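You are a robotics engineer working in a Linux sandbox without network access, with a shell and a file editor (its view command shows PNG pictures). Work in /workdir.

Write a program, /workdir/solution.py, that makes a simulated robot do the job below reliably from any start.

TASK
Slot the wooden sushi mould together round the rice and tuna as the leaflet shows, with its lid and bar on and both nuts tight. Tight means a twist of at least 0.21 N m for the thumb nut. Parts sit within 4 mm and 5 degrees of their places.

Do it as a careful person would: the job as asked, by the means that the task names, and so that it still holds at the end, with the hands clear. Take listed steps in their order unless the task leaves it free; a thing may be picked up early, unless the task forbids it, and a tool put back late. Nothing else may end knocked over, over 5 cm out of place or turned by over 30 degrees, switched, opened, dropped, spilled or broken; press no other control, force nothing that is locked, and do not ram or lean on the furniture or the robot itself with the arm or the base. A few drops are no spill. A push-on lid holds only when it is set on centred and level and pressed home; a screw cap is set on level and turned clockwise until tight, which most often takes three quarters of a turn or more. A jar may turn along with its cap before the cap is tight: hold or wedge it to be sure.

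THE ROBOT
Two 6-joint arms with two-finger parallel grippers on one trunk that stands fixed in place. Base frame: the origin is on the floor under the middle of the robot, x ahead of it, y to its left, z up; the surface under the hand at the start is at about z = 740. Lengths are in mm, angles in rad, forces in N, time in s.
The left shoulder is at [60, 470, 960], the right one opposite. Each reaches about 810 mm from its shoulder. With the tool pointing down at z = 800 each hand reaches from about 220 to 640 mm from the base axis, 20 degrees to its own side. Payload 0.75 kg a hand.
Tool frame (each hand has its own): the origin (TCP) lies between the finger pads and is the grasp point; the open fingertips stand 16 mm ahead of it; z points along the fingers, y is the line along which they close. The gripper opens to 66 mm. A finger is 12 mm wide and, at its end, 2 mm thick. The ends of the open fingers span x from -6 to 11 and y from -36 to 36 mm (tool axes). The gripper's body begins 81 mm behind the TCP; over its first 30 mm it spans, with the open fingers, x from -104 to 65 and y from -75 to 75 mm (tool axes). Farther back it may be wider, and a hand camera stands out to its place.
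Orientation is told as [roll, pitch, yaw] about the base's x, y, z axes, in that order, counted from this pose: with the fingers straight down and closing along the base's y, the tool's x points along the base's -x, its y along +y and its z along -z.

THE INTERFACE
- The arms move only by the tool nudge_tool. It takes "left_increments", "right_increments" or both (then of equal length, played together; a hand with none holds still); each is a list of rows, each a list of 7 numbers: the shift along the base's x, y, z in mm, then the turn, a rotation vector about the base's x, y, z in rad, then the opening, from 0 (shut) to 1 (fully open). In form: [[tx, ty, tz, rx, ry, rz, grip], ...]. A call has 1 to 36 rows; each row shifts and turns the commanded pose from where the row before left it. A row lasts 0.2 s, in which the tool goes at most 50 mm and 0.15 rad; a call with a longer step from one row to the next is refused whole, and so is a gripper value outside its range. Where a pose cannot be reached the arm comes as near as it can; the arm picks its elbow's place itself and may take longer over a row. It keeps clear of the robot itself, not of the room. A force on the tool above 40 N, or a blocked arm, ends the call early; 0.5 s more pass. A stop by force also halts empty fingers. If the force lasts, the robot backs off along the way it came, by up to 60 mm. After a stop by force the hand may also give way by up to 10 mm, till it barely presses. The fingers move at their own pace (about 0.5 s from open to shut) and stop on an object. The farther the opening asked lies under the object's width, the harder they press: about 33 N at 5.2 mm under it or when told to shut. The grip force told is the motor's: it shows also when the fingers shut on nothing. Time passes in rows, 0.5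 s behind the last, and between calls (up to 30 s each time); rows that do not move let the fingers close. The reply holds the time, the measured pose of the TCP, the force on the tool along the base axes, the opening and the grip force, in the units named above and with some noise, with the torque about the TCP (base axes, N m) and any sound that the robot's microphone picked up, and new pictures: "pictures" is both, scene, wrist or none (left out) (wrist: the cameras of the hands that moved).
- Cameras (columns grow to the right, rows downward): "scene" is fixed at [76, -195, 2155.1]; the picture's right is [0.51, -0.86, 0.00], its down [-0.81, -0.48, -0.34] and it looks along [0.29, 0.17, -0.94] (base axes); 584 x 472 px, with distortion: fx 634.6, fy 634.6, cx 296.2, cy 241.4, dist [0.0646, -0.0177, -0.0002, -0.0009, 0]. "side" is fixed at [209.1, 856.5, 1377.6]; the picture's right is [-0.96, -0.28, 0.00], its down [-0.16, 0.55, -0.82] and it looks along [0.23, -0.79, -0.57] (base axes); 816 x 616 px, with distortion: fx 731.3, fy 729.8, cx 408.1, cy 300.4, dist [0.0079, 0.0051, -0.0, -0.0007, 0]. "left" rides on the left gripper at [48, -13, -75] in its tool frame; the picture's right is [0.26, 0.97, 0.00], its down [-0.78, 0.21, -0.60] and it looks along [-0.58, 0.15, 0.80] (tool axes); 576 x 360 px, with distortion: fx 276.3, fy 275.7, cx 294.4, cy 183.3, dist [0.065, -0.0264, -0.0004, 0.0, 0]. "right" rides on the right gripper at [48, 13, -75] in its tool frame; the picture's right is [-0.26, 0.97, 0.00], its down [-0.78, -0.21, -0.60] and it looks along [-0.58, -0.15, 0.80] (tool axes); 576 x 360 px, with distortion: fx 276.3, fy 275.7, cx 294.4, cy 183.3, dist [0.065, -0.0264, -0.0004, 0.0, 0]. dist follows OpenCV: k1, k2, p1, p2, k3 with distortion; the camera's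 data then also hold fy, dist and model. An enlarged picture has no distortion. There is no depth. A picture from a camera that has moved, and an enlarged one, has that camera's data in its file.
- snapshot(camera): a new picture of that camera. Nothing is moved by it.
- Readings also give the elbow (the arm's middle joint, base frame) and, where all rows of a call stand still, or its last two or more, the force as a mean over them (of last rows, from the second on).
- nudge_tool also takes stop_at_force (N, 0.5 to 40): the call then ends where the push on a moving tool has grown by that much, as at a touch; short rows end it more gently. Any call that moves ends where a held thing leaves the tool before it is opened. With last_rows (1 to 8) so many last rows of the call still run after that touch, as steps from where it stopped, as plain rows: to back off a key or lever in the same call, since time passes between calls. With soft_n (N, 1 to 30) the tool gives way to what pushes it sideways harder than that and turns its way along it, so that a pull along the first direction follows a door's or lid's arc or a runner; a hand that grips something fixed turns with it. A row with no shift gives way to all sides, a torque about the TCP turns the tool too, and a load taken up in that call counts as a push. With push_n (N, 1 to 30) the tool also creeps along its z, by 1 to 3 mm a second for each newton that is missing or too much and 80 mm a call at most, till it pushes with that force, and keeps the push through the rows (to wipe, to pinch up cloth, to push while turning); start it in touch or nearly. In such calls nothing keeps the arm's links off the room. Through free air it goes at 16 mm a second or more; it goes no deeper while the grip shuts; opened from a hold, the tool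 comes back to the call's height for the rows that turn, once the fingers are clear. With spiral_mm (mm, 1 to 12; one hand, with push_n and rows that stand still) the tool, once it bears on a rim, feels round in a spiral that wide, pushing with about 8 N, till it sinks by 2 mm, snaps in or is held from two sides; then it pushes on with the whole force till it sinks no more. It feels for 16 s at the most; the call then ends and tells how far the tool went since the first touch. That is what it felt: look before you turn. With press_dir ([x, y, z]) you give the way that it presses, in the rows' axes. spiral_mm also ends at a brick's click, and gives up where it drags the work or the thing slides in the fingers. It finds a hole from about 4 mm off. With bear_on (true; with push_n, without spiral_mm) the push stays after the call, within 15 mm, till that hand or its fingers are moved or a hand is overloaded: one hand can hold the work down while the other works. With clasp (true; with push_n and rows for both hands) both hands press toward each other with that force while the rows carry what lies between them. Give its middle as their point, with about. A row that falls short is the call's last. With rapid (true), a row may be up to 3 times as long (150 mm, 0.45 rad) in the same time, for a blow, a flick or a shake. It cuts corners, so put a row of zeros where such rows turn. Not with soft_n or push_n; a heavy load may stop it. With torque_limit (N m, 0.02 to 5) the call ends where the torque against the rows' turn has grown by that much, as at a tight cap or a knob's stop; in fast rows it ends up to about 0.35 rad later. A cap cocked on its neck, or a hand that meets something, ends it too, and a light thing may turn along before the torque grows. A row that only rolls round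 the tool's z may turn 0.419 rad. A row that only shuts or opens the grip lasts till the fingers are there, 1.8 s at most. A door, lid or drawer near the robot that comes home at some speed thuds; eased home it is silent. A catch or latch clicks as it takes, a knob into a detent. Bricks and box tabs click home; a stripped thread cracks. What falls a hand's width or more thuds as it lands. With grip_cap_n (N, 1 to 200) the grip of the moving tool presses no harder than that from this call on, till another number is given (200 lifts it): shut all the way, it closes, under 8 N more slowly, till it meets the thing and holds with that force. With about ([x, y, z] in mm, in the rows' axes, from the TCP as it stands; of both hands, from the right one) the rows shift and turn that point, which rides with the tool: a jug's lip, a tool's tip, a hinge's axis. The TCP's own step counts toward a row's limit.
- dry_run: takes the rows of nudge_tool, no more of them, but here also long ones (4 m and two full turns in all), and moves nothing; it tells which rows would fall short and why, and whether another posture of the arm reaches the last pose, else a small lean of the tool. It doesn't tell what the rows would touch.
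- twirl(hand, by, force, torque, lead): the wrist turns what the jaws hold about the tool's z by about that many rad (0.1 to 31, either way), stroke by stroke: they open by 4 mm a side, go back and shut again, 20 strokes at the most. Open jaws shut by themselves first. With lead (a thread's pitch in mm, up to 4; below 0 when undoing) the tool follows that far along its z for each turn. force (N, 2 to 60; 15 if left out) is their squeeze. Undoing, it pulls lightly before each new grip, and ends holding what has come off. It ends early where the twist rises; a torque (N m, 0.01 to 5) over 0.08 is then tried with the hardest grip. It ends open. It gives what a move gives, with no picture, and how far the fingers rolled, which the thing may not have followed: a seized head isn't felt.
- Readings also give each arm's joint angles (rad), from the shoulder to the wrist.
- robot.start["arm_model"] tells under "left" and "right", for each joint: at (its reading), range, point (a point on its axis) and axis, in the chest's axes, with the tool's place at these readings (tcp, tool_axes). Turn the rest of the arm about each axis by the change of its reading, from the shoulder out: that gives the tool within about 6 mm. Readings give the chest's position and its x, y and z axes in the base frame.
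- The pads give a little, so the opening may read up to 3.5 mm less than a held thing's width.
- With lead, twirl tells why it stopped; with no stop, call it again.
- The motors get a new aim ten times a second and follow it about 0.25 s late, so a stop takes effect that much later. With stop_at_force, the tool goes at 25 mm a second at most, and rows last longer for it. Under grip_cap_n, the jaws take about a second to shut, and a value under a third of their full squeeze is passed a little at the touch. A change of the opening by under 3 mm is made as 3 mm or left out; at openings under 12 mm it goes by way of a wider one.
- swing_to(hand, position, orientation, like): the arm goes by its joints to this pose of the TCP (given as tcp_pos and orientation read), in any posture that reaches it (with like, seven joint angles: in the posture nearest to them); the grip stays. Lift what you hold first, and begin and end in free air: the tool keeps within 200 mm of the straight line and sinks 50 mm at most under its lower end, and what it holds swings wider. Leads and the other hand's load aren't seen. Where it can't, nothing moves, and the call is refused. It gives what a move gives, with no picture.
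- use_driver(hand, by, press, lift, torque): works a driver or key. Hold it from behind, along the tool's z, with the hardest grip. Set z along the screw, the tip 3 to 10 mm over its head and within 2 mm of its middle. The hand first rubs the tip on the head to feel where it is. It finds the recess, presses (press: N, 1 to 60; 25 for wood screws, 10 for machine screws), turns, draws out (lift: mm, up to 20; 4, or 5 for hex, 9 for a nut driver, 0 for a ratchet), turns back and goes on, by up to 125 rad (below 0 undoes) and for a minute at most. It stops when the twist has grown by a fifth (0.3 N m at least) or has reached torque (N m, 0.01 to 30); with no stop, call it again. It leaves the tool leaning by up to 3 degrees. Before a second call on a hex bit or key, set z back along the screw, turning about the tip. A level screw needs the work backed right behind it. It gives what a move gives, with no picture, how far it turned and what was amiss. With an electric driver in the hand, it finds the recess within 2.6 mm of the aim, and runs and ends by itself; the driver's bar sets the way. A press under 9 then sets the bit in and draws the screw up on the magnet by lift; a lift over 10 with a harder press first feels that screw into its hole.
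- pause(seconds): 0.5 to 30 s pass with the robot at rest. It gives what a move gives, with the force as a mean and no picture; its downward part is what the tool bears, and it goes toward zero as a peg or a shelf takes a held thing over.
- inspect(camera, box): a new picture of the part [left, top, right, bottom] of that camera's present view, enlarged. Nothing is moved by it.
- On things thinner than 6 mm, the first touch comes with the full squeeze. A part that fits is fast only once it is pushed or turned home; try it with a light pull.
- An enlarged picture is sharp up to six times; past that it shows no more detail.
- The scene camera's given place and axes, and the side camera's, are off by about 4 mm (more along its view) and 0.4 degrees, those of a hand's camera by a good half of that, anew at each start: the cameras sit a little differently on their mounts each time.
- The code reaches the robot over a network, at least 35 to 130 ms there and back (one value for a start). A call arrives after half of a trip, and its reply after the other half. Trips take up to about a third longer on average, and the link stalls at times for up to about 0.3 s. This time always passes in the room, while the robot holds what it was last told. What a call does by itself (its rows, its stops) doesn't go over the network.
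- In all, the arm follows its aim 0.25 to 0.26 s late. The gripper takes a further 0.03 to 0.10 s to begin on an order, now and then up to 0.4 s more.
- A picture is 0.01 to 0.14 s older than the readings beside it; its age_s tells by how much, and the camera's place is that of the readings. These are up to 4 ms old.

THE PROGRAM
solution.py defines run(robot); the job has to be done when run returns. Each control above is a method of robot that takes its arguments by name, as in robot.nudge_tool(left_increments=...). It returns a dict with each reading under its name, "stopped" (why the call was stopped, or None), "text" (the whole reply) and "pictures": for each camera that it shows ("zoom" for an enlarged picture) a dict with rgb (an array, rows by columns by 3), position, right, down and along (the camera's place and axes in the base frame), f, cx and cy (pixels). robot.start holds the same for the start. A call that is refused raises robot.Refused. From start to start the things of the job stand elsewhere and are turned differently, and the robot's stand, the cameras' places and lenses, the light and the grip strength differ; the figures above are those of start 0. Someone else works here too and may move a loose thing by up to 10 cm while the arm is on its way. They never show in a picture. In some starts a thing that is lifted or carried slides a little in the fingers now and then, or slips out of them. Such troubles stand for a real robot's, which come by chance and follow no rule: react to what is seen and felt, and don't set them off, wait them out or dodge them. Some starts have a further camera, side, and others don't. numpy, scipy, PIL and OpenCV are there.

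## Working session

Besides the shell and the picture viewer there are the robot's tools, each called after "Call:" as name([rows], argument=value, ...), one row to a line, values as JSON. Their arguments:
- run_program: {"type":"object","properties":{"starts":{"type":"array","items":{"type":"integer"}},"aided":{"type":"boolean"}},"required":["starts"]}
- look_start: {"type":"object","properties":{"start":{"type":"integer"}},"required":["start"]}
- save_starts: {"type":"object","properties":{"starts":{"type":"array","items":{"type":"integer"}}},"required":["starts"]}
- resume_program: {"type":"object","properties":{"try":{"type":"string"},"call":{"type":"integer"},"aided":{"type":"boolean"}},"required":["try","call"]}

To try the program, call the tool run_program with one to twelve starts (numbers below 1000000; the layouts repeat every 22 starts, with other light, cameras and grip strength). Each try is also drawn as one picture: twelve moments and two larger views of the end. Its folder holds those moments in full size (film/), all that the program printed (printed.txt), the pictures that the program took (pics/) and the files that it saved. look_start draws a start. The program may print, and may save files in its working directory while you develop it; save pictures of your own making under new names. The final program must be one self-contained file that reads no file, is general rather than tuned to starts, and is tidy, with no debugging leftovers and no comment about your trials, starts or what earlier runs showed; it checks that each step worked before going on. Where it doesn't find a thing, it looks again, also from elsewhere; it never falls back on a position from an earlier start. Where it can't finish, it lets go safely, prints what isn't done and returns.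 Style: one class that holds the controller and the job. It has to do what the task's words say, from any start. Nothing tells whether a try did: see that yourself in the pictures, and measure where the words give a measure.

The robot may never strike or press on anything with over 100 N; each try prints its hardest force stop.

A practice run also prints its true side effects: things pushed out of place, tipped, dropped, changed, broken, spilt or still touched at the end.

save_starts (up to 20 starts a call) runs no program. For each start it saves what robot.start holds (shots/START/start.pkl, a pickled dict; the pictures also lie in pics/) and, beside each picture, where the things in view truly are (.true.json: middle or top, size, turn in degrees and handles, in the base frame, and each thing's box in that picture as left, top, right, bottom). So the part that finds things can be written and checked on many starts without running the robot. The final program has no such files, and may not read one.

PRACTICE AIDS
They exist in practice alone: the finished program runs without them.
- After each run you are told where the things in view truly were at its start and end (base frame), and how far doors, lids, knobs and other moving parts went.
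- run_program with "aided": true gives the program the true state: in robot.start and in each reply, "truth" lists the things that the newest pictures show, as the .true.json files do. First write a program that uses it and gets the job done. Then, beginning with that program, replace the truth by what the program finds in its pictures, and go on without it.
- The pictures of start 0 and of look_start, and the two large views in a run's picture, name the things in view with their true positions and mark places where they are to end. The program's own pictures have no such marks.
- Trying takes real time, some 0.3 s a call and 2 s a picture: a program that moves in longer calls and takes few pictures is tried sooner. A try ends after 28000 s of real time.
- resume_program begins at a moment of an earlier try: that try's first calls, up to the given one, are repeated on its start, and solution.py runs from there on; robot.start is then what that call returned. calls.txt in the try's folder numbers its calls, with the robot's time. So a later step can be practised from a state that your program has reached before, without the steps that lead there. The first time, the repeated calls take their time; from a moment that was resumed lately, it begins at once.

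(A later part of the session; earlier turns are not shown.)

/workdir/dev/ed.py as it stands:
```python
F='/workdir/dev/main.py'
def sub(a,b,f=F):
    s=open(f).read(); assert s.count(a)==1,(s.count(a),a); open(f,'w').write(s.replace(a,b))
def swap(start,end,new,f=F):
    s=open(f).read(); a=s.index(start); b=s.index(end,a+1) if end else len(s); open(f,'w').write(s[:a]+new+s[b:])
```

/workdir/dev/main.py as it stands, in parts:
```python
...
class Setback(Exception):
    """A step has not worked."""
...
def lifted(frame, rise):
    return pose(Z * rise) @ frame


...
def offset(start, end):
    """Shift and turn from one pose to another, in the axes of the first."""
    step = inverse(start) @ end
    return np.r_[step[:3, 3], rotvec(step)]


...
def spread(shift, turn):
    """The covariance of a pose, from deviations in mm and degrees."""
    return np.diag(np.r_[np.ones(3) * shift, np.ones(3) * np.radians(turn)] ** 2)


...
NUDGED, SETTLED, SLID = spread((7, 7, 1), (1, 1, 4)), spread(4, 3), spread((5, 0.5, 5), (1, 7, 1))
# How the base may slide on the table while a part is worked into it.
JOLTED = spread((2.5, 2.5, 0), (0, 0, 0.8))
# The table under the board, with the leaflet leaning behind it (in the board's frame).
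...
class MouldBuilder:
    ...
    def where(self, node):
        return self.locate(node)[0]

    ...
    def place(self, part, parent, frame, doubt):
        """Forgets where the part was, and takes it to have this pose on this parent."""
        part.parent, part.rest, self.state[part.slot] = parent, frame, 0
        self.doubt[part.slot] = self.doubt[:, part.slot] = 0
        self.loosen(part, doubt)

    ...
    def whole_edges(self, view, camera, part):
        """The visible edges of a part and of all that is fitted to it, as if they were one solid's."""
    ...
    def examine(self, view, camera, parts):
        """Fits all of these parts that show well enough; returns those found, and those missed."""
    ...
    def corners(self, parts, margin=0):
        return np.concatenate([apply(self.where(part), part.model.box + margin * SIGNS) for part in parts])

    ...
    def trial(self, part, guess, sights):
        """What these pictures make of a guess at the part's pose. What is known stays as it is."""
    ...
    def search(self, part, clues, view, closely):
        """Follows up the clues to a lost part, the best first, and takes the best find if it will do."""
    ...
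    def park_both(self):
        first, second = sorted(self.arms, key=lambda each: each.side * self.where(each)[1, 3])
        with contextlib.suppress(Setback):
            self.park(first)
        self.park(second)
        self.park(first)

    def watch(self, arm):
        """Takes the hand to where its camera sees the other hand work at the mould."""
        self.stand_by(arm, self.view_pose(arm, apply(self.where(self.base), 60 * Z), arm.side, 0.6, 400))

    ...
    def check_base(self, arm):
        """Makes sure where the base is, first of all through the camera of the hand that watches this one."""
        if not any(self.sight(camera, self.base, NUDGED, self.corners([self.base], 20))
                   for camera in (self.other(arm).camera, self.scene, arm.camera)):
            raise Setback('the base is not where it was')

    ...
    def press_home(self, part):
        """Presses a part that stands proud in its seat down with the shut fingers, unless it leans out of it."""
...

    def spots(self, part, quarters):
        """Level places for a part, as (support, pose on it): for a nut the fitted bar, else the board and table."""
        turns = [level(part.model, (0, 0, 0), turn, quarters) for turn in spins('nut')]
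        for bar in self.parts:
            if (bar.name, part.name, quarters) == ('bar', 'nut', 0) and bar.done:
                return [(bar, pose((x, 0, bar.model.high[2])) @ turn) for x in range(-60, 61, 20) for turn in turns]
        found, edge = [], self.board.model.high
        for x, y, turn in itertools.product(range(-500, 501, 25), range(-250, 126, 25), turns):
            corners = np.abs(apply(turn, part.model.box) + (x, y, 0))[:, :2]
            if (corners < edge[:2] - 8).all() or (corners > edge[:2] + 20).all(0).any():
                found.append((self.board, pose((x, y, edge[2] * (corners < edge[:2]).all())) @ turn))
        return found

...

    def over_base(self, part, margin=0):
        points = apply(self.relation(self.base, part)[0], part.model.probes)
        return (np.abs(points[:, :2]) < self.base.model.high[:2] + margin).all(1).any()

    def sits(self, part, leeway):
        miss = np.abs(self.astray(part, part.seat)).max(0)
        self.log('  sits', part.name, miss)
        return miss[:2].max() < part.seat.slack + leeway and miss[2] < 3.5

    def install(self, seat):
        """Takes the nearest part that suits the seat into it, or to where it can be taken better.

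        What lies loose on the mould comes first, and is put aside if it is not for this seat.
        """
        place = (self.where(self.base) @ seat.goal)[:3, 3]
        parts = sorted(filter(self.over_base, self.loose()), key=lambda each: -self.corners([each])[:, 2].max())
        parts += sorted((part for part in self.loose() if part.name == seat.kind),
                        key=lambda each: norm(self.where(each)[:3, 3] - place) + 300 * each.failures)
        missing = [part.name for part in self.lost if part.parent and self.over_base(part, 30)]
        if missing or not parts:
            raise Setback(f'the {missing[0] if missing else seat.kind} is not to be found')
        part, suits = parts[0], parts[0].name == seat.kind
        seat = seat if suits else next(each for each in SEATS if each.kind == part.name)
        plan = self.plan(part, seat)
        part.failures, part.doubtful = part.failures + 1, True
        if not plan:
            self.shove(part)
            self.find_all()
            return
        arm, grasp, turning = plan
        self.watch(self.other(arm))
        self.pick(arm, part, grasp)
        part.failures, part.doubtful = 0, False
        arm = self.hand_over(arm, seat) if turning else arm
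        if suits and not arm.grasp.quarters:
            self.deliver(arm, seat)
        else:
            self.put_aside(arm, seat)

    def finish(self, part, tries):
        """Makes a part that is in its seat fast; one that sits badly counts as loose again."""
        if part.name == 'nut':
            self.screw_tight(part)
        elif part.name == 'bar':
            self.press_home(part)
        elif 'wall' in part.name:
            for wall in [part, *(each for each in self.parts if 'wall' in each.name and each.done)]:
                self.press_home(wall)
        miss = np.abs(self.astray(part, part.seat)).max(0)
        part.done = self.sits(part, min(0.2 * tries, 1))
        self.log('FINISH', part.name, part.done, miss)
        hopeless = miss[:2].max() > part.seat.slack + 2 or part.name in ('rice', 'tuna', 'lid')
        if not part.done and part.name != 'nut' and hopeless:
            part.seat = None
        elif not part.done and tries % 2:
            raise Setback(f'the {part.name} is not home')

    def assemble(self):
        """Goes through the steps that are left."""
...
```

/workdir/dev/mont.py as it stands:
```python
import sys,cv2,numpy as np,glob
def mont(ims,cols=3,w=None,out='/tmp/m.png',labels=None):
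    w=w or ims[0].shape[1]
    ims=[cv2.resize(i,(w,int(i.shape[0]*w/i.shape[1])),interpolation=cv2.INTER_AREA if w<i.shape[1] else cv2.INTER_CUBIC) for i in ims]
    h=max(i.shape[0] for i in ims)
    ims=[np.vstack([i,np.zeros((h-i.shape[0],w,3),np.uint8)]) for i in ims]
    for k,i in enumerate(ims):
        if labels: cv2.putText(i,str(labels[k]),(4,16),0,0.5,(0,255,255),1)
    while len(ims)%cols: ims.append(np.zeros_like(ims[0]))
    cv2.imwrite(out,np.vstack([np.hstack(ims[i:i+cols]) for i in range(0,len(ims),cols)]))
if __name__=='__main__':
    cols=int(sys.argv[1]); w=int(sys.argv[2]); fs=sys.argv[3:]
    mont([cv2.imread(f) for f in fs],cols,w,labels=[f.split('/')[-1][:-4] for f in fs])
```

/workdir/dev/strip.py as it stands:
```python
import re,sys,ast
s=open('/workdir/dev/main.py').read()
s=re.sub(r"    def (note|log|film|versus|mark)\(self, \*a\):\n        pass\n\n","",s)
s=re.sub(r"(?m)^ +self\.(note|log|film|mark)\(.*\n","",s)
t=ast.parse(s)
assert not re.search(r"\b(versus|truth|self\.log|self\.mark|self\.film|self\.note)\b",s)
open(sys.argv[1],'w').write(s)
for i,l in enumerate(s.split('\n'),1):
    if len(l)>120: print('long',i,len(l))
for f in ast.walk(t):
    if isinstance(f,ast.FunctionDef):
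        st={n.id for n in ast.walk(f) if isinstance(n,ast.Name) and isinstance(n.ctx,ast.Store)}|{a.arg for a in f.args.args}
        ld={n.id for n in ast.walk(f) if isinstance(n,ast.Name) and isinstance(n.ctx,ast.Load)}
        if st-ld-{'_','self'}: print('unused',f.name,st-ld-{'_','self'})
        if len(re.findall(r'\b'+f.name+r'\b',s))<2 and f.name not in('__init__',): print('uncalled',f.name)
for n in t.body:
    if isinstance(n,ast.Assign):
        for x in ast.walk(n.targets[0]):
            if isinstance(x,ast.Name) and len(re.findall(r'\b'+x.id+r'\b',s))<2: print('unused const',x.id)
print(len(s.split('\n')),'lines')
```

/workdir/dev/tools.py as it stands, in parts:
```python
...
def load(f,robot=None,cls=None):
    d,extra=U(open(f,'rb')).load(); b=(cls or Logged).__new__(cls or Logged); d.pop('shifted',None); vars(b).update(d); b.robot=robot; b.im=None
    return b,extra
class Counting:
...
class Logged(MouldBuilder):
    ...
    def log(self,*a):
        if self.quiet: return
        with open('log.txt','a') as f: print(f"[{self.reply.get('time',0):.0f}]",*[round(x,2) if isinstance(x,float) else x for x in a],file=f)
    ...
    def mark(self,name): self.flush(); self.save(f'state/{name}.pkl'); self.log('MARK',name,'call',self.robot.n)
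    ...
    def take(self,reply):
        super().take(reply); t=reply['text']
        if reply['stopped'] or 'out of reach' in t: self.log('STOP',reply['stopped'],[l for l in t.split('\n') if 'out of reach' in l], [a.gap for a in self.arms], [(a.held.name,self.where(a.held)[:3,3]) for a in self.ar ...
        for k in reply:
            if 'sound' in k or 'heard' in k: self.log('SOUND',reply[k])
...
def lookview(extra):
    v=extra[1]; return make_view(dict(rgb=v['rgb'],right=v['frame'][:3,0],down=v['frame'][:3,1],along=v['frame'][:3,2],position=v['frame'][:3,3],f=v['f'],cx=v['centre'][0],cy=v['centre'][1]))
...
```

View /tmp/m.png

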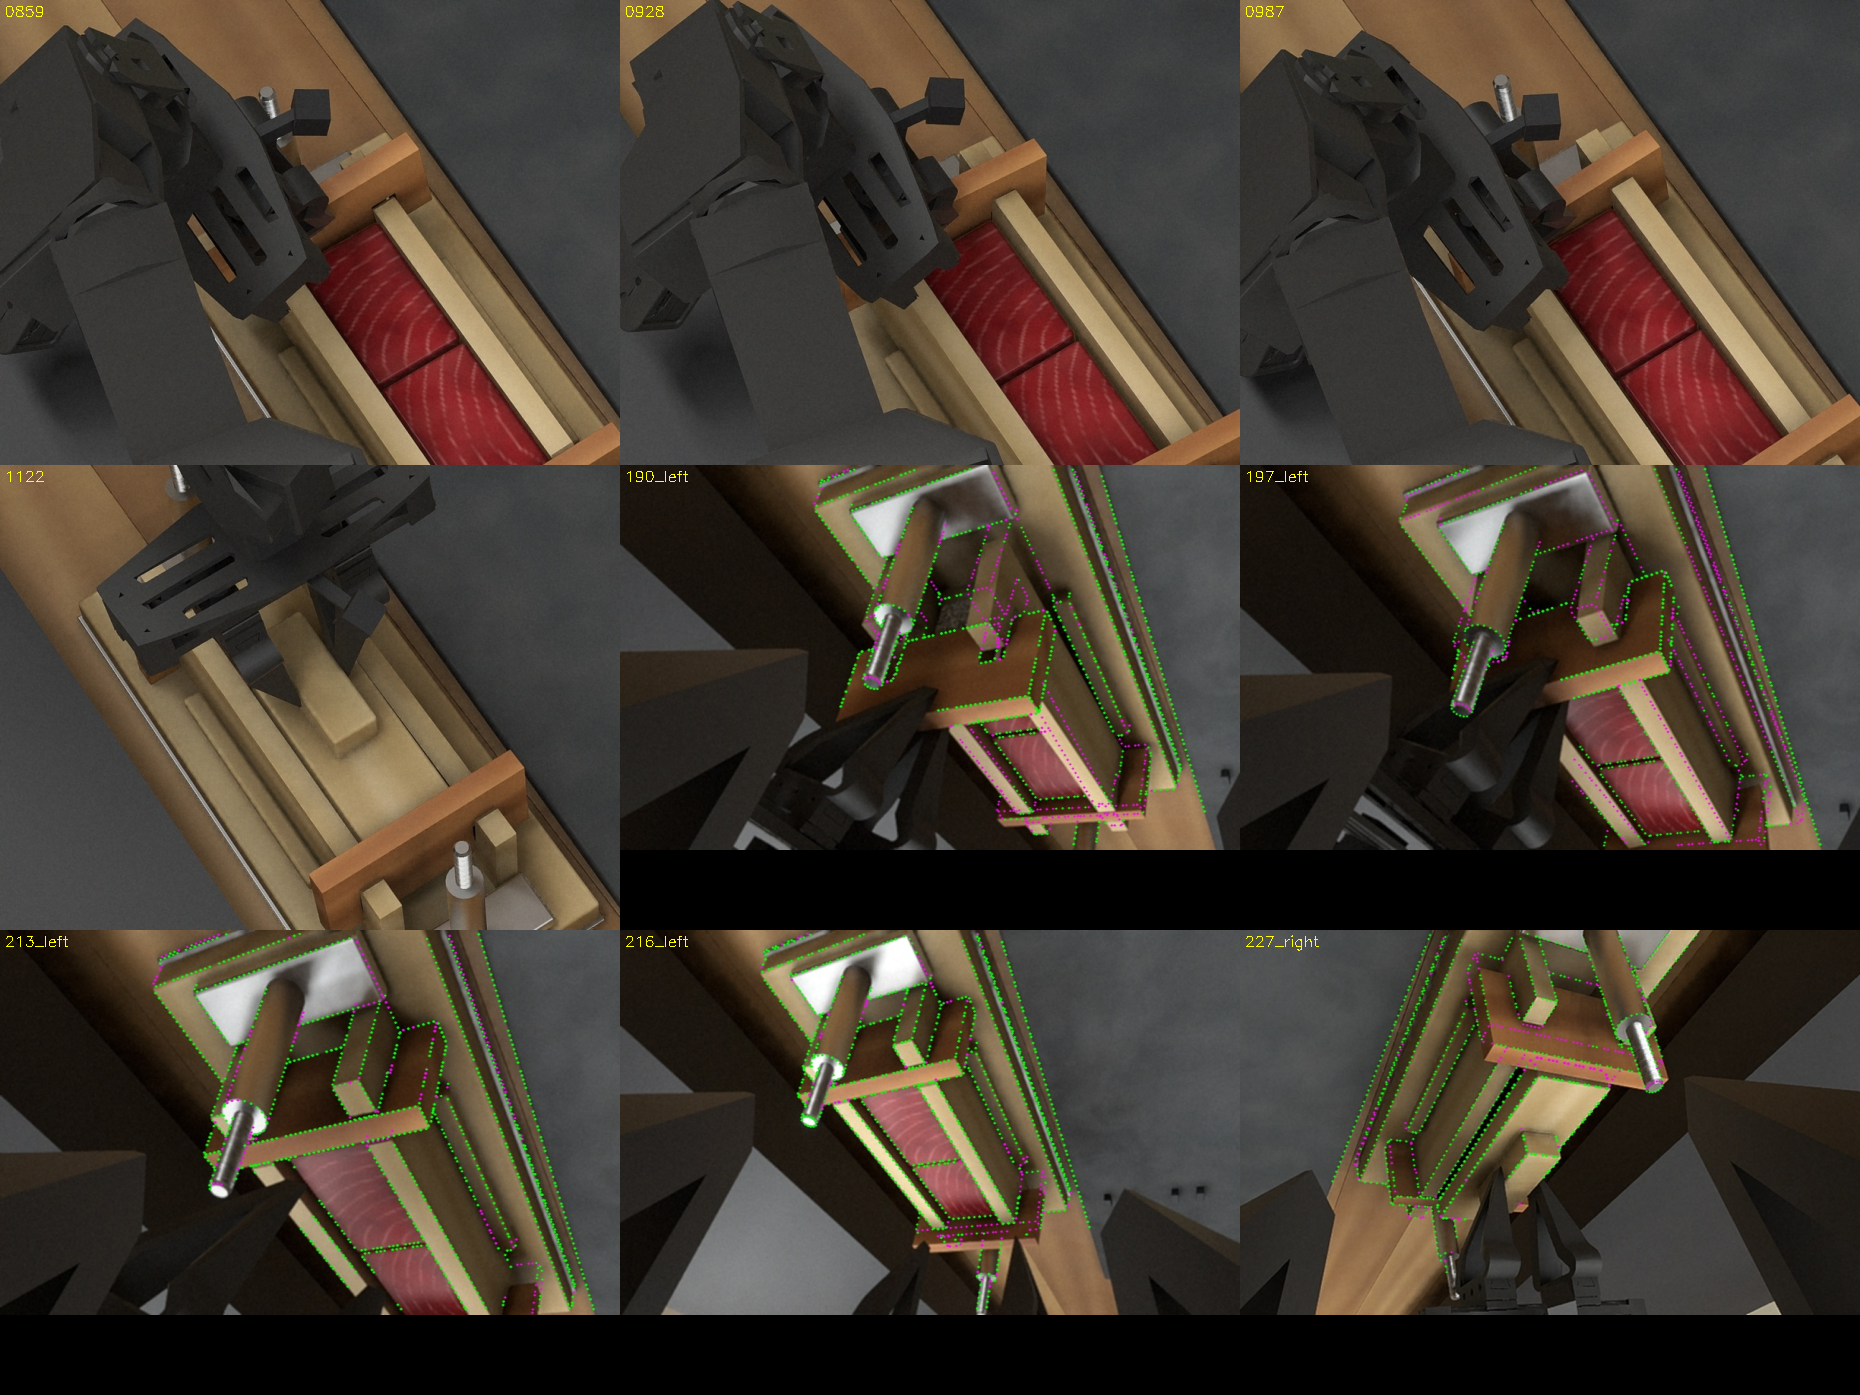

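```bash
cd /workdir/dev; cat > offl2.py <<'EOF'
from tools import *
import re,glob,sys
from multiprocessing import Pool
RISEN=spread((1,0.7,2),(0.7,2,0.4))
def one(job):
    d,n=job
    b,extra=load(f'{d}/look/{n:03d}.pkl'); b.quiet=True
    cam={'left':b.left.camera,'right':b.right.camera}[extra[0]]; v=lookview(extra)
    b.examine(v,cam,b.parts)
    out=[]
    for w in [p for p in b.parts if 'wall' in p.name and p.done]:
        f=[b.trial(w,(b.base,lifted(w.seat.goal,r),RISEN),[(cam,v)]) for r in range(0,25,4)]
        ne=len(b.whole_edges(v,cam,w))
        out.append(f"{w.name[:3]}{b.where(w)[:2,3].round().astype(int).tolist()} n{ne} "+' '.join(f"{x.merit*100:.0f}@{offset(w.seat.goal,x.guess[1])[2]:.0f}" for x in f))
    return f"{d[-3:]} {n} {extra[0]}\n   "+'\n   '.join(out)
if __name__=='__main__':
    jobs=[]
    for d in sys.argv[1:]:
        stage=0; seen=set()
        for l in open(d+'/log.txt'):
            m=re.search(r'MARK seat(\d+)',l)
            if m: stage=int(m[1])
            m=re.search(r'pic (\d+) (left|right).*\| bas\d+/(\d+) \| bas',l)
            if m and stage in(6,7) and (stage,m[2]) not in seen: seen.add((stage,m[2])); jobs.append((d,int(m[1])))
    with Pool(4) as p:
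        for r in p.imap(one,jobs): print(r,flush=True)
EOF
nproc; export OMP_NUM_THREADS=1 OPENBLAS_NUM_THREADS=1; time python offl2.py ../runs/045_start216 ../runs/045_start212 ../runs/045_start213 ../runs/045_start214 ../runs/045_start215 ../runs/045_start217
```

```text
2
216 223 right
   lon[302, -23] n113 57@0 48@1 46@1 31@12 30@16 29@20 23@24
   lon[240, -23] n36 37@-0 36@4 31@8 30@12 29@16 27@20 21@24
   end[269, -110] n93 46@3 42@4 59@15 64@16 64@16 63@17 62@17
   end[272, 63] n47 45@0 44@1 45@2 21@12 20@16 18@20 21@24
216 241 right
   lon[302, -24] n114 58@-0 48@1 48@1 32@12 30@16 29@20 29@24
   lon[240, -23] n57 54@0 42@1 39@2 32@12 30@16 31@20 23@24
   end[269, -110] n96 43@3 47@4 43@4 61@16 66@16 65@17 60@17
   end[272, 63] n59 49@-0 51@1 47@1 29@12 27@16 23@20 27@24
212 203 right
   lon[302, 21] n41 49@-1 43@1 27@8 29@12 29@16 21@20 21@24
   lon[363, 21] n124 64@1 51@2 50@2 44@7 30@16 29@20 31@24
   end[332, -65] n104 65@1 63@2 66@2 37@14 38@15 35@20 31@24
   end[334, 107] n51 47@1 45@1 45@2 30@12 21@16 18@20 21@24
212 231 right
   lon[302, 21] n64 55@0 52@1 45@1 27@12 23@16 24@20 25@24
   lon[364, 21] n124 62@-0 52@1 49@2 41@7 32@16 30@20 32@24
   end[332, -65] n103 63@1 63@1 61@2 38@15 36@16 31@20 29@24
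   end[334, 107] n62 49@-0 51@0 34@8 27@12 26@16 27@20 27@24
213 173 right
   lon[242, -27] n34 53@-0 46@2 27@8 28@12 32@16 24@20 28@24
   lon[305, -26] n117 61@0 54@1 50@1 29@12 27@16 28@20 26@24
   end[274, -113] n94 69@1 66@1 67@2 34@12 36@16 33@20 29@24
   end[272, 59] n48 44@0 45@1 45@1 21@12 17@16 17@20 23@24
213 192 left
   lon[241, -28] n63 52@-0 49@0 44@1 30@12 30@16 30@20 28@24
   lon[304, -27] n123 65@0 58@0 57@1 34@12 34@16 30@20 30@24
   end[274, -113] n60 56@0 56@1 53@1 31@12 23@16 23@20 25@24
   end[272, 58] n101 68@0 64@1 67@2 31@12 35@16 31@20 28@24
214 229 right
   lon[249, -23] n33 48@-2 41@0 32@8 33@12 30@16 27@20 31@24
   lon[311, -23] n115 58@0 53@1 49@2 49@2 30@16 29@20 27@24
   end[279, -109] n92 68@0 71@1 68@2 38@13 39@14 37@15 32@24
   end[281, 63] n48 47@-0 47@1 42@1 17@12 18@16 20@20 23@24
214 247 right
   lon[249, -23] n53 52@-0 46@1 34@8 33@12 30@16 29@20 32@24
   lon[312, -24] n115 60@1 50@1 47@2 33@12 29@16 30@20 26@24
   end[279, -110] n93 62@1 65@1 67@2 32@12 40@14 29@20 28@24
   end[282, 62] n59 50@0 49@1 33@8 34@12 25@16 26@20 27@24
215 265 right
   lon[247, -25] n36 37@-0 35@4 29@8 28@12 32@16 31@20 31@24
   lon[310, -24] n114 53@-1 46@-0 44@1 33@12 32@16 26@20 27@24
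   end[278, 61] n48 42@-0 43@1 25@8 23@12 21@16 17@20 21@24
   end[279, -111] n98 67@1 63@1 63@2 39@12 41@15 38@22 39@22
215 282 right
   lon[247, -24] n50 41@-0 36@1 27@8 34@12 32@16 26@20 30@24
   lon[310, -24] n114 55@-1 49@0 47@0 31@12 29@16 27@20 28@24
   end[279, 62] n57 46@0 47@0 31@8 32@12 33@16 26@20 27@24
   end[279, -110] n97 67@1 66@1 65@1 38@9 36@16 31@20 35@24
217 181 right
   lon[245, 13] n32 38@-0 42@2 25@8 28@12 31@16 30@20 28@24
   lon[308, 12] n118 58@0 47@2 47@2 29@12 32@16 26@20 26@24
   end[275, -73] n99 68@1 65@1 67@2 42@13 38@14 31@20 36@24
   end[278, 99] n48 45@-0 45@0 40@1 18@12 21@16 17@20 22@24
217 199 right
   lon[245, 13] n56 51@1 48@1 34@8 32@12 35@16 42@23 35@24
   lon[308, 12] n119 58@0 50@1 48@1 32@12 31@16 31@20 28@24
   end[275, -74] n94 66@1 67@1 61@2 40@9 35@16 38@20 35@24
   end[279, 99] n59 52@0 50@0 33@8 27@12 28@16 27@20 30@24
real	0m4.864s
user	0m8.355s
sys	0m0.181s
```

```bash
cd /workdir/dev; cat > e.py <<'EOF'
from ed import *
sub('''# How the base may slide on the table while a part is worked into it.
''','''# How a wall may stand in its slots, about a guess at its height.
SLOTTED = spread((1, 0.7, 2), (0.7, 2, 0.4))
# How the base may slide on the table while a part is worked into it.
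''')
sub('''    def spots(self, part, quarters):
''','''    def risen(self, wall, sights):
        """Whether the pictures show a fitted wall standing proud again; if so, it is taken to stand there."""
        finds = [self.trial(wall, (self.base, lifted(wall.seat.goal, rise), SLOTTED), sights)
                 for rise in range(0, 25, 4)]
        best = max(finds, key=lambda find: find.merit + 0.04 * (find is finds[0]))
        proud = offset(wall.seat.goal, best.guess[1])[2] > 2.5
        self.log('  RISEN' if proud else '  home', wall.name, [(round(f.merit * 100), round(offset(wall.seat.goal, f.guess[1])[2])) for f in finds])
        if proud:
            self.place(wall, *best.guess)
        return proud

    def keep_walls_home(self):
        """Presses down the fitted walls that have risen, as they can when a part that jams is drawn out."""
        for arm in self.arms:
            self.watch(arm)
        for arm in self.arms:
            self.check_base(arm)
        sights = self.sights([arm.camera for arm in self.arms], self.corners([self.base], 20))
        for wall in [wall for wall in reversed(self.fitted_walls()) if self.risen(wall, sights)]:
            self.press_home(wall)
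            if not self.sits(wall, 2):
                raise Setback(f'the {wall.name} has risen and does not go home')

    def spots(self, part, quarters):
''')
sub('''    def over_base(self, part, margin=0):
''','''    def fitted_walls(self):
        return [part for part in self.parts if 'wall' in part.name and part.done]

    def over_base(self, part, margin=0):
''')
sub('''[part, *(each for each in self.parts if 'wall' in each.name and each.done)]''','''[part, *self.fitted_walls()]''')
sub('''        part, suits = parts[0], parts[0].name == seat.kind
''','''        part, suits = parts[0], parts[0].name == seat.kind
        if seat.kind in ('end wall', 'lid', 'bar') and not self.over_base(part):
            self.keep_walls_home()
''')
EOF
python e.py; cat exp9.py; cat exp3.py; cat > /workdir/solution.py <<'EOF'
import sys; sys.path.insert(0,'/workdir/dev')
from tools import *
def run(robot):
    b,_=load('/workdir/runs/045_start216/state/seat6.pkl',Counting(robot))
    b.take(robot.pause(seconds=0.5))
    try: b.assemble(); b.park_both()
    except Exception:
        b.log('CRASH',traceback.format_exc()); raise
    b.mark('end')
EOF
sed -n 555,561p ../runs/045_start216/calls.txt | cut -c1-150
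```

```text
import numpy as np
from scipy.spatial.transform import Rotation
DOWN=np.diag([-1.,1,-1]); ARM='left'
def run(robot):
    r=robot.start; f=open('log.txt','w')
    def R(r): return Rotation.from_euler('xyz',r[ARM+'_orientation']).as_matrix()@DOWN
    def rows(rs,**k): return robot.nudge_tool(**{ARM+'_increments':[[float(x) for x in a] for a in rs]},**k)
    R0,P0=R(r),np.array(r[ARM+'_tcp_pos']); z=R0[:,2]; turned=0
    for dx,ph in [(0,0),(0,.15),(0,.3),(-2,0),(-2,.15),(-2,.3),(-3.5,0),(-3.5,.15),(-3.5,.3),(1.5,0),(1.5,.15)]:
        r=rows([[0]*6+[.7]]*4)
        r=rows([[0,0,0,*((ph-turned)/6*z),.7]]*6+[[0]*6+[.7]]); turned=ph
        goal=P0+R(r)[:,0]*dx
        for i in range(7):
            miss=goal-r[ARM+'_tcp_pos']
            if np.abs(miss[:2]).max()<.5 and abs(miss[2])<1.2: break
            r=rows([[0,0,5,0,0,0,.7]]*3+[[*(.8*miss),0,0,0,.7]]+[[0,0,-1.5,0,0,0,.7]]*10)
        at=R(r).T@(r[ARM+'_tcp_pos']-P0)
        r=rows([[0]*7]*8,grip_cap_n=200); tw=[];g=[r[ARM+'_finger_gap']]
        for i in range(32):
            r=rows([[0,0,0,*(.014*z),0],[0]*7,[0]*7]); turned+=.014
            tw.append(round(-100*np.dot(r[ARM+'_moment'],R(r)[:,2]))); g.append(r[ARM+'_finger_gap'])
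        print(dx,ph,at.round(1),'gap',g[::8],'\n   ',*tw,file=f,flush=True)
    r=rows([[0]*6+[.7]]*4)
from tools import *
def run(robot):
    b=begin(robot); out=[]; R=np.random.default_rng(1)
    for arm in b.arms: b.anchor(arm)
    b.park(b.left); arm=b.right
    for name,H in (('far',pose((276,60,892))@pose(turn=X*0.5)@pose(turn=Z*np.pi/2)@pose(turn=DOWN)),('near',pinch((276,-110,892),np.pi/2,0))):
        b.travel(arm,lifted(H,40)); q=b.aim(arm,H)
        def rec(*tag): out.append((name,*tag,arm.target.copy(),arm.angles.copy(),solve(arm.chain,arm.sent,arm.angles),arm.way.copy(),arm.trim.copy(),(forward(arm.chain,arm.angles)[0]-forward(arm.chain,arm.target)[0])[:3,3]))
        for k in range(16):
            w=R.choice([-1,1],6); b.follow(arm,[q-w*.03]*2+list(np.linspace(q-w*.03,q,9)),0.03*(k==0)); rec('band',0)
        for k in range(2): b.glide(arm,H,25*Z)
        for k in range(1,9): b.go(arm,lifted(H,-5*k),pace=2.5,learn=0); rec('saw',k)
        for k in range(4):
            for pace in (2,6):
                e=R.uniform(-10,10); L=R.uniform(15,40)
                b.go(arm,lifted(H,e+L),pace=12,learn=0); rec('up',pace); b.go(arm,lifted(H,e),pace=pace,learn=0); rec('pace',pace)
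        for k in range(6): b.glide(arm,lifted(H,R.uniform(-10,10))@pose(R.uniform(-2,2,3)),25*Z,learn=0); rec('pace',0)
    pickle.dump(out,open('out.pkl','wb'))
555 1067.8 s nudge_tool
556 1067.8 s inspect
557 1068.3 s inspect
558 1068.5 s inspect
559 1075.2 s nudge_tool
560 1076.1 s nudge_tool
561 1084.0 s nudge_tool
```

Call:
resume_program(try="045_start216", call=558, aided=true)

```text
start 216: the program ran to its end; ended at 2034 s after 464 calls; force stops 0; side effects: none; picture: runs/046_start216/film.png
truly, at the start (base frame, mm): mould base middle [444.0, 56.0, 815.0], turned -92.0 degrees; rice bar middle [367.0, 369.0, 761.0], turned -141.0 degrees; tuna slice middle [519.0, 462.0, 753.0], turned -103.0 degrees; tuna slice middle [491.0, 280.0, 754.0], turned -92.0 degrees; long wall middle [375.0, -222.0, 774.0], turned -92.0 degrees; long wall middle [430.0, -224.0, 774.0], turned -92.0 degrees; end wall middle [491.0, -181.0, 774.0], turned -92.0 degrees; end wall middle [546.0, -183.0, 774.0], turned -92.0 degrees; mould lid middle [583.0, 331.0, 765.0], turned -92.0 degrees; clamp bar middle [587.0, 91.0, 756.0], turned -100.0 degrees; thumb nut middle [627.0, -212.0, 757.0], turned 4.0 degrees; thumb nut middle [600.0, -294.0, 757.0], turned 18.0 degrees; black cutting board middle [499.0, 54.0, 748.0], turned -92.0 degrees
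truly, at the end (base frame, mm): mould base middle [269.0, -23.0, 806.0], turned -91.0 degrees; rice bar middle [271.0, -21.0, 780.0], turned 90.0 degrees; tuna slice middle [270.0, -62.0, 797.0], turned -90.0 degrees; tuna slice middle [271.0, 14.0, 797.0], turned 90.0 degrees; long wall middle [239.0, -23.0, 785.0], turned 89.0 degrees; long wall middle [301.0, -23.0, 785.0], turned 90.0 degrees; end wall middle [269.0, -109.0, 785.0], turned 179.0 degrees; end wall middle [270.0, 63.0, 785.0], turned 180.0 degrees; mould lid middle [269.0, -23.0, 819.0], turned -91.0 degrees; clamp bar middle [269.0, -23.0, 843.0], turned -91.0 degrees; thumb nut middle [271.0, 103.0, 858.0], turned 88.0 degrees; thumb nut middle [268.0, -149.0, 858.0], turned 102.0 degrees
```

```bash
cd /workdir/dev; python strip.py /workdir/solution.py; cp main.py main_v046.py; cp /workdir/solution.py clean_v046.py; grep -E "RISEN|home|press|PRESSED|SETBACK|TWIST|sits" ../runs/046_start216/log.txt | cut -c1-200; cat ../runs/046_start216/printed.txt
```

```text
2244 lines
[1076]   home end wall [(65, 0), (65, 0), (64, 0), (35, 12), (36, 13), (33, 20), (34, 24)]
[1076]   RISEN end wall [(32, 0), (37, 7), (38, 7), (61, 16), (58, 16), (59, 16), (34, 23)]
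[1076]   home long wall [(54, 0), (50, 0), (30, 8), (30, 12), (32, 16), (32, 20), (29, 24)]
[1076]   home long wall [(65, -1), (58, 0), (51, 1), (29, 12), (31, 16), (29, 20), (25, 24)]
[1091]   press 5 [  0.    0.5 -14.2] [-0.5, -1.2, 16.9]
[1098]   press [  1.4   3.  -14.4] [0.7, 3.4, 15.5]
[1104]   PRESSED end wall True [-0.7  1.   0.2  0.8 -0.2  0.2]
[1104]   sits end wall [1.2 0.9 0.5]
[1162]   sits lid [0.5 0.4 0.8]
[1173]   home end wall [(66, 0), (63, 0), (61, 0), (33, 12), (36, 16), (28, 20), (27, 24)]
[1173]   home end wall [(64, 0), (64, 0), (35, 8), (33, 12), (28, 16), (30, 20), (30, 24)]
[1173]   home long wall [(55, 1), (52, 1), (33, 8), (31, 12), (36, 16), (35, 20), (28, 24)]
[1173]   home long wall [(65, 0), (61, 0), (60, 0), (34, 12), (25, 16), (28, 20), (30, 24)]
[1253]   press 5 [  0.6  -3.7 -11.9] [-1.4, 0.3, 17.5]
[1260]   press [ -2.3  -4.3 -16.5] [-4.0, 5.6, 0.9]
[1266]   PRESSED bar True [ 0.6  0.1  1.1 -1.2 -0.8 -0.3]
[1277]   press 9 [ 2.3 -2.4 -1.1] [-1.5, 4.4, 14.0]
[1284]   press [ 2.8 -4.9 -1.2] [-3.4, 7.7, 10.1]
[1289]   PRESSED bar True [ 0.2  0.  -0.1 -0.  -0.1 -0.2]
[1289]   sits bar [0.3 0.6 0.3]
[1604] TWIST 0.34
[1608]   sits nut [0.3 0.2 0.5]
[2014] TWIST 0.32
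[2019]   sits nut [0.1 0.  1. ]
```

```bash
cd /workdir; grep -nE "self\.(log|note|film|mark|versus)\b|sys\.path|truth|pickle|open\(" solution.py; python -c "import solution; print('ok')"; rm -rf __pycache__; grep -n "#" solution.py | cut -c1-150 | head -70
```

```text
ok
28:# ------------------------------------------------------------------ poses (4 x 4, mm)
109:# ------------------------------------------------------------------ solids and their edges
258:# ------------------------------------------------------------------ finding a solid's edges in a picture
354:# ------------------------------------------------------------------ finding a solid anywhere on the table
425:# ------------------------------------------------------------------ the parts (origin under the middle, x lengthwise)
464:# How a part looks from above, largest first: its colour against the table's, the height of its widest face,
465:# and the turns about its length (in quarters) in which it may lie.
472:# Where the fingers take an upright part: how far from its middle at most, and what counts as far; its width
473:# there, the lowest place for their tips and the top; and how hard they squeeze (N). A part that has fallen
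474:# over is taken by its body, so far aside that the other hand can take it from there.
493:# The leaflet's steps, in their order.
502:# How far down a nut is screwed, the wrist's roll to each side in a stroke, and a roll that covers one of its knurls.
504:# The twists (N m) at which a nut has come down, counts as tight if it stands them thrice, and counts as tight at once.
505:# The last two lie above the 0.21 that is asked for, as the readings include the wrist's friction.
507:# What it costs to put a part down and take it anew, beside the costs of awkward grasps.
509:# The shares of a part's edges that pictures have to bear out for it to count as found, and for the search to end.
511:# How many setbacks in one step end the job.
513:# How a part may shift unseen: lying on the table and when let go (in its own axes), and held (in the hand's).
515:# How a wall may stand in its slots, about a guess at its height.
517:# How the base may slide on the table while a part is worked into it.
519:# The table under the board, with the leaflet leaning behind it (in the board's frame).
522:# The robot's own deck, the room's wall to its right, and the shelf over the back of the table.
528:# ------------------------------------------------------------------ the arms
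533:# How far each joint trails its command for friction and for weight, and the run it needs to slide evenly (rad).
535:# What the model of the arm's errors leaves unexplained.
538:# Sections through a finger: tool z, least and greatest x, inner and outer face beyond half the gap.
544:# The wrist in the tool's frame, how far from the shoulder it may go, and the elbow's least bend.
546:# How much wider than a part the fingers open to take it, and to let it go.
639:# ------------------------------------------------------------------ the controller and the job
661:    # -------------------------------------------------------------- what is known
760:    # -------------------------------------------------------------- looking
817:            # The base and what is on it stand or fall together.
890:    # -------------------------------------------------------------- searching
1083:    # -------------------------------------------------------------- moving
1349:    # -------------------------------------------------------------- choosing a grasp
1440:        # A part that leans on the board's edge is best pushed up on to it.
1514:    # -------------------------------------------------------------- taking and setting down
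1590:        # The fingers bring the part into their middle and square it.
1709:            # Fingertips below the floor would push the food aside as they open.
1828:    # -------------------------------------------------------------- bringing the base within reach
1924:    # -------------------------------------------------------------- the nuts
2004:            # Upside down, a nut drops over the thread and spins on the bar.
2018:    # -------------------------------------------------------------- taking stock
2127:    # -------------------------------------------------------------- the job
```

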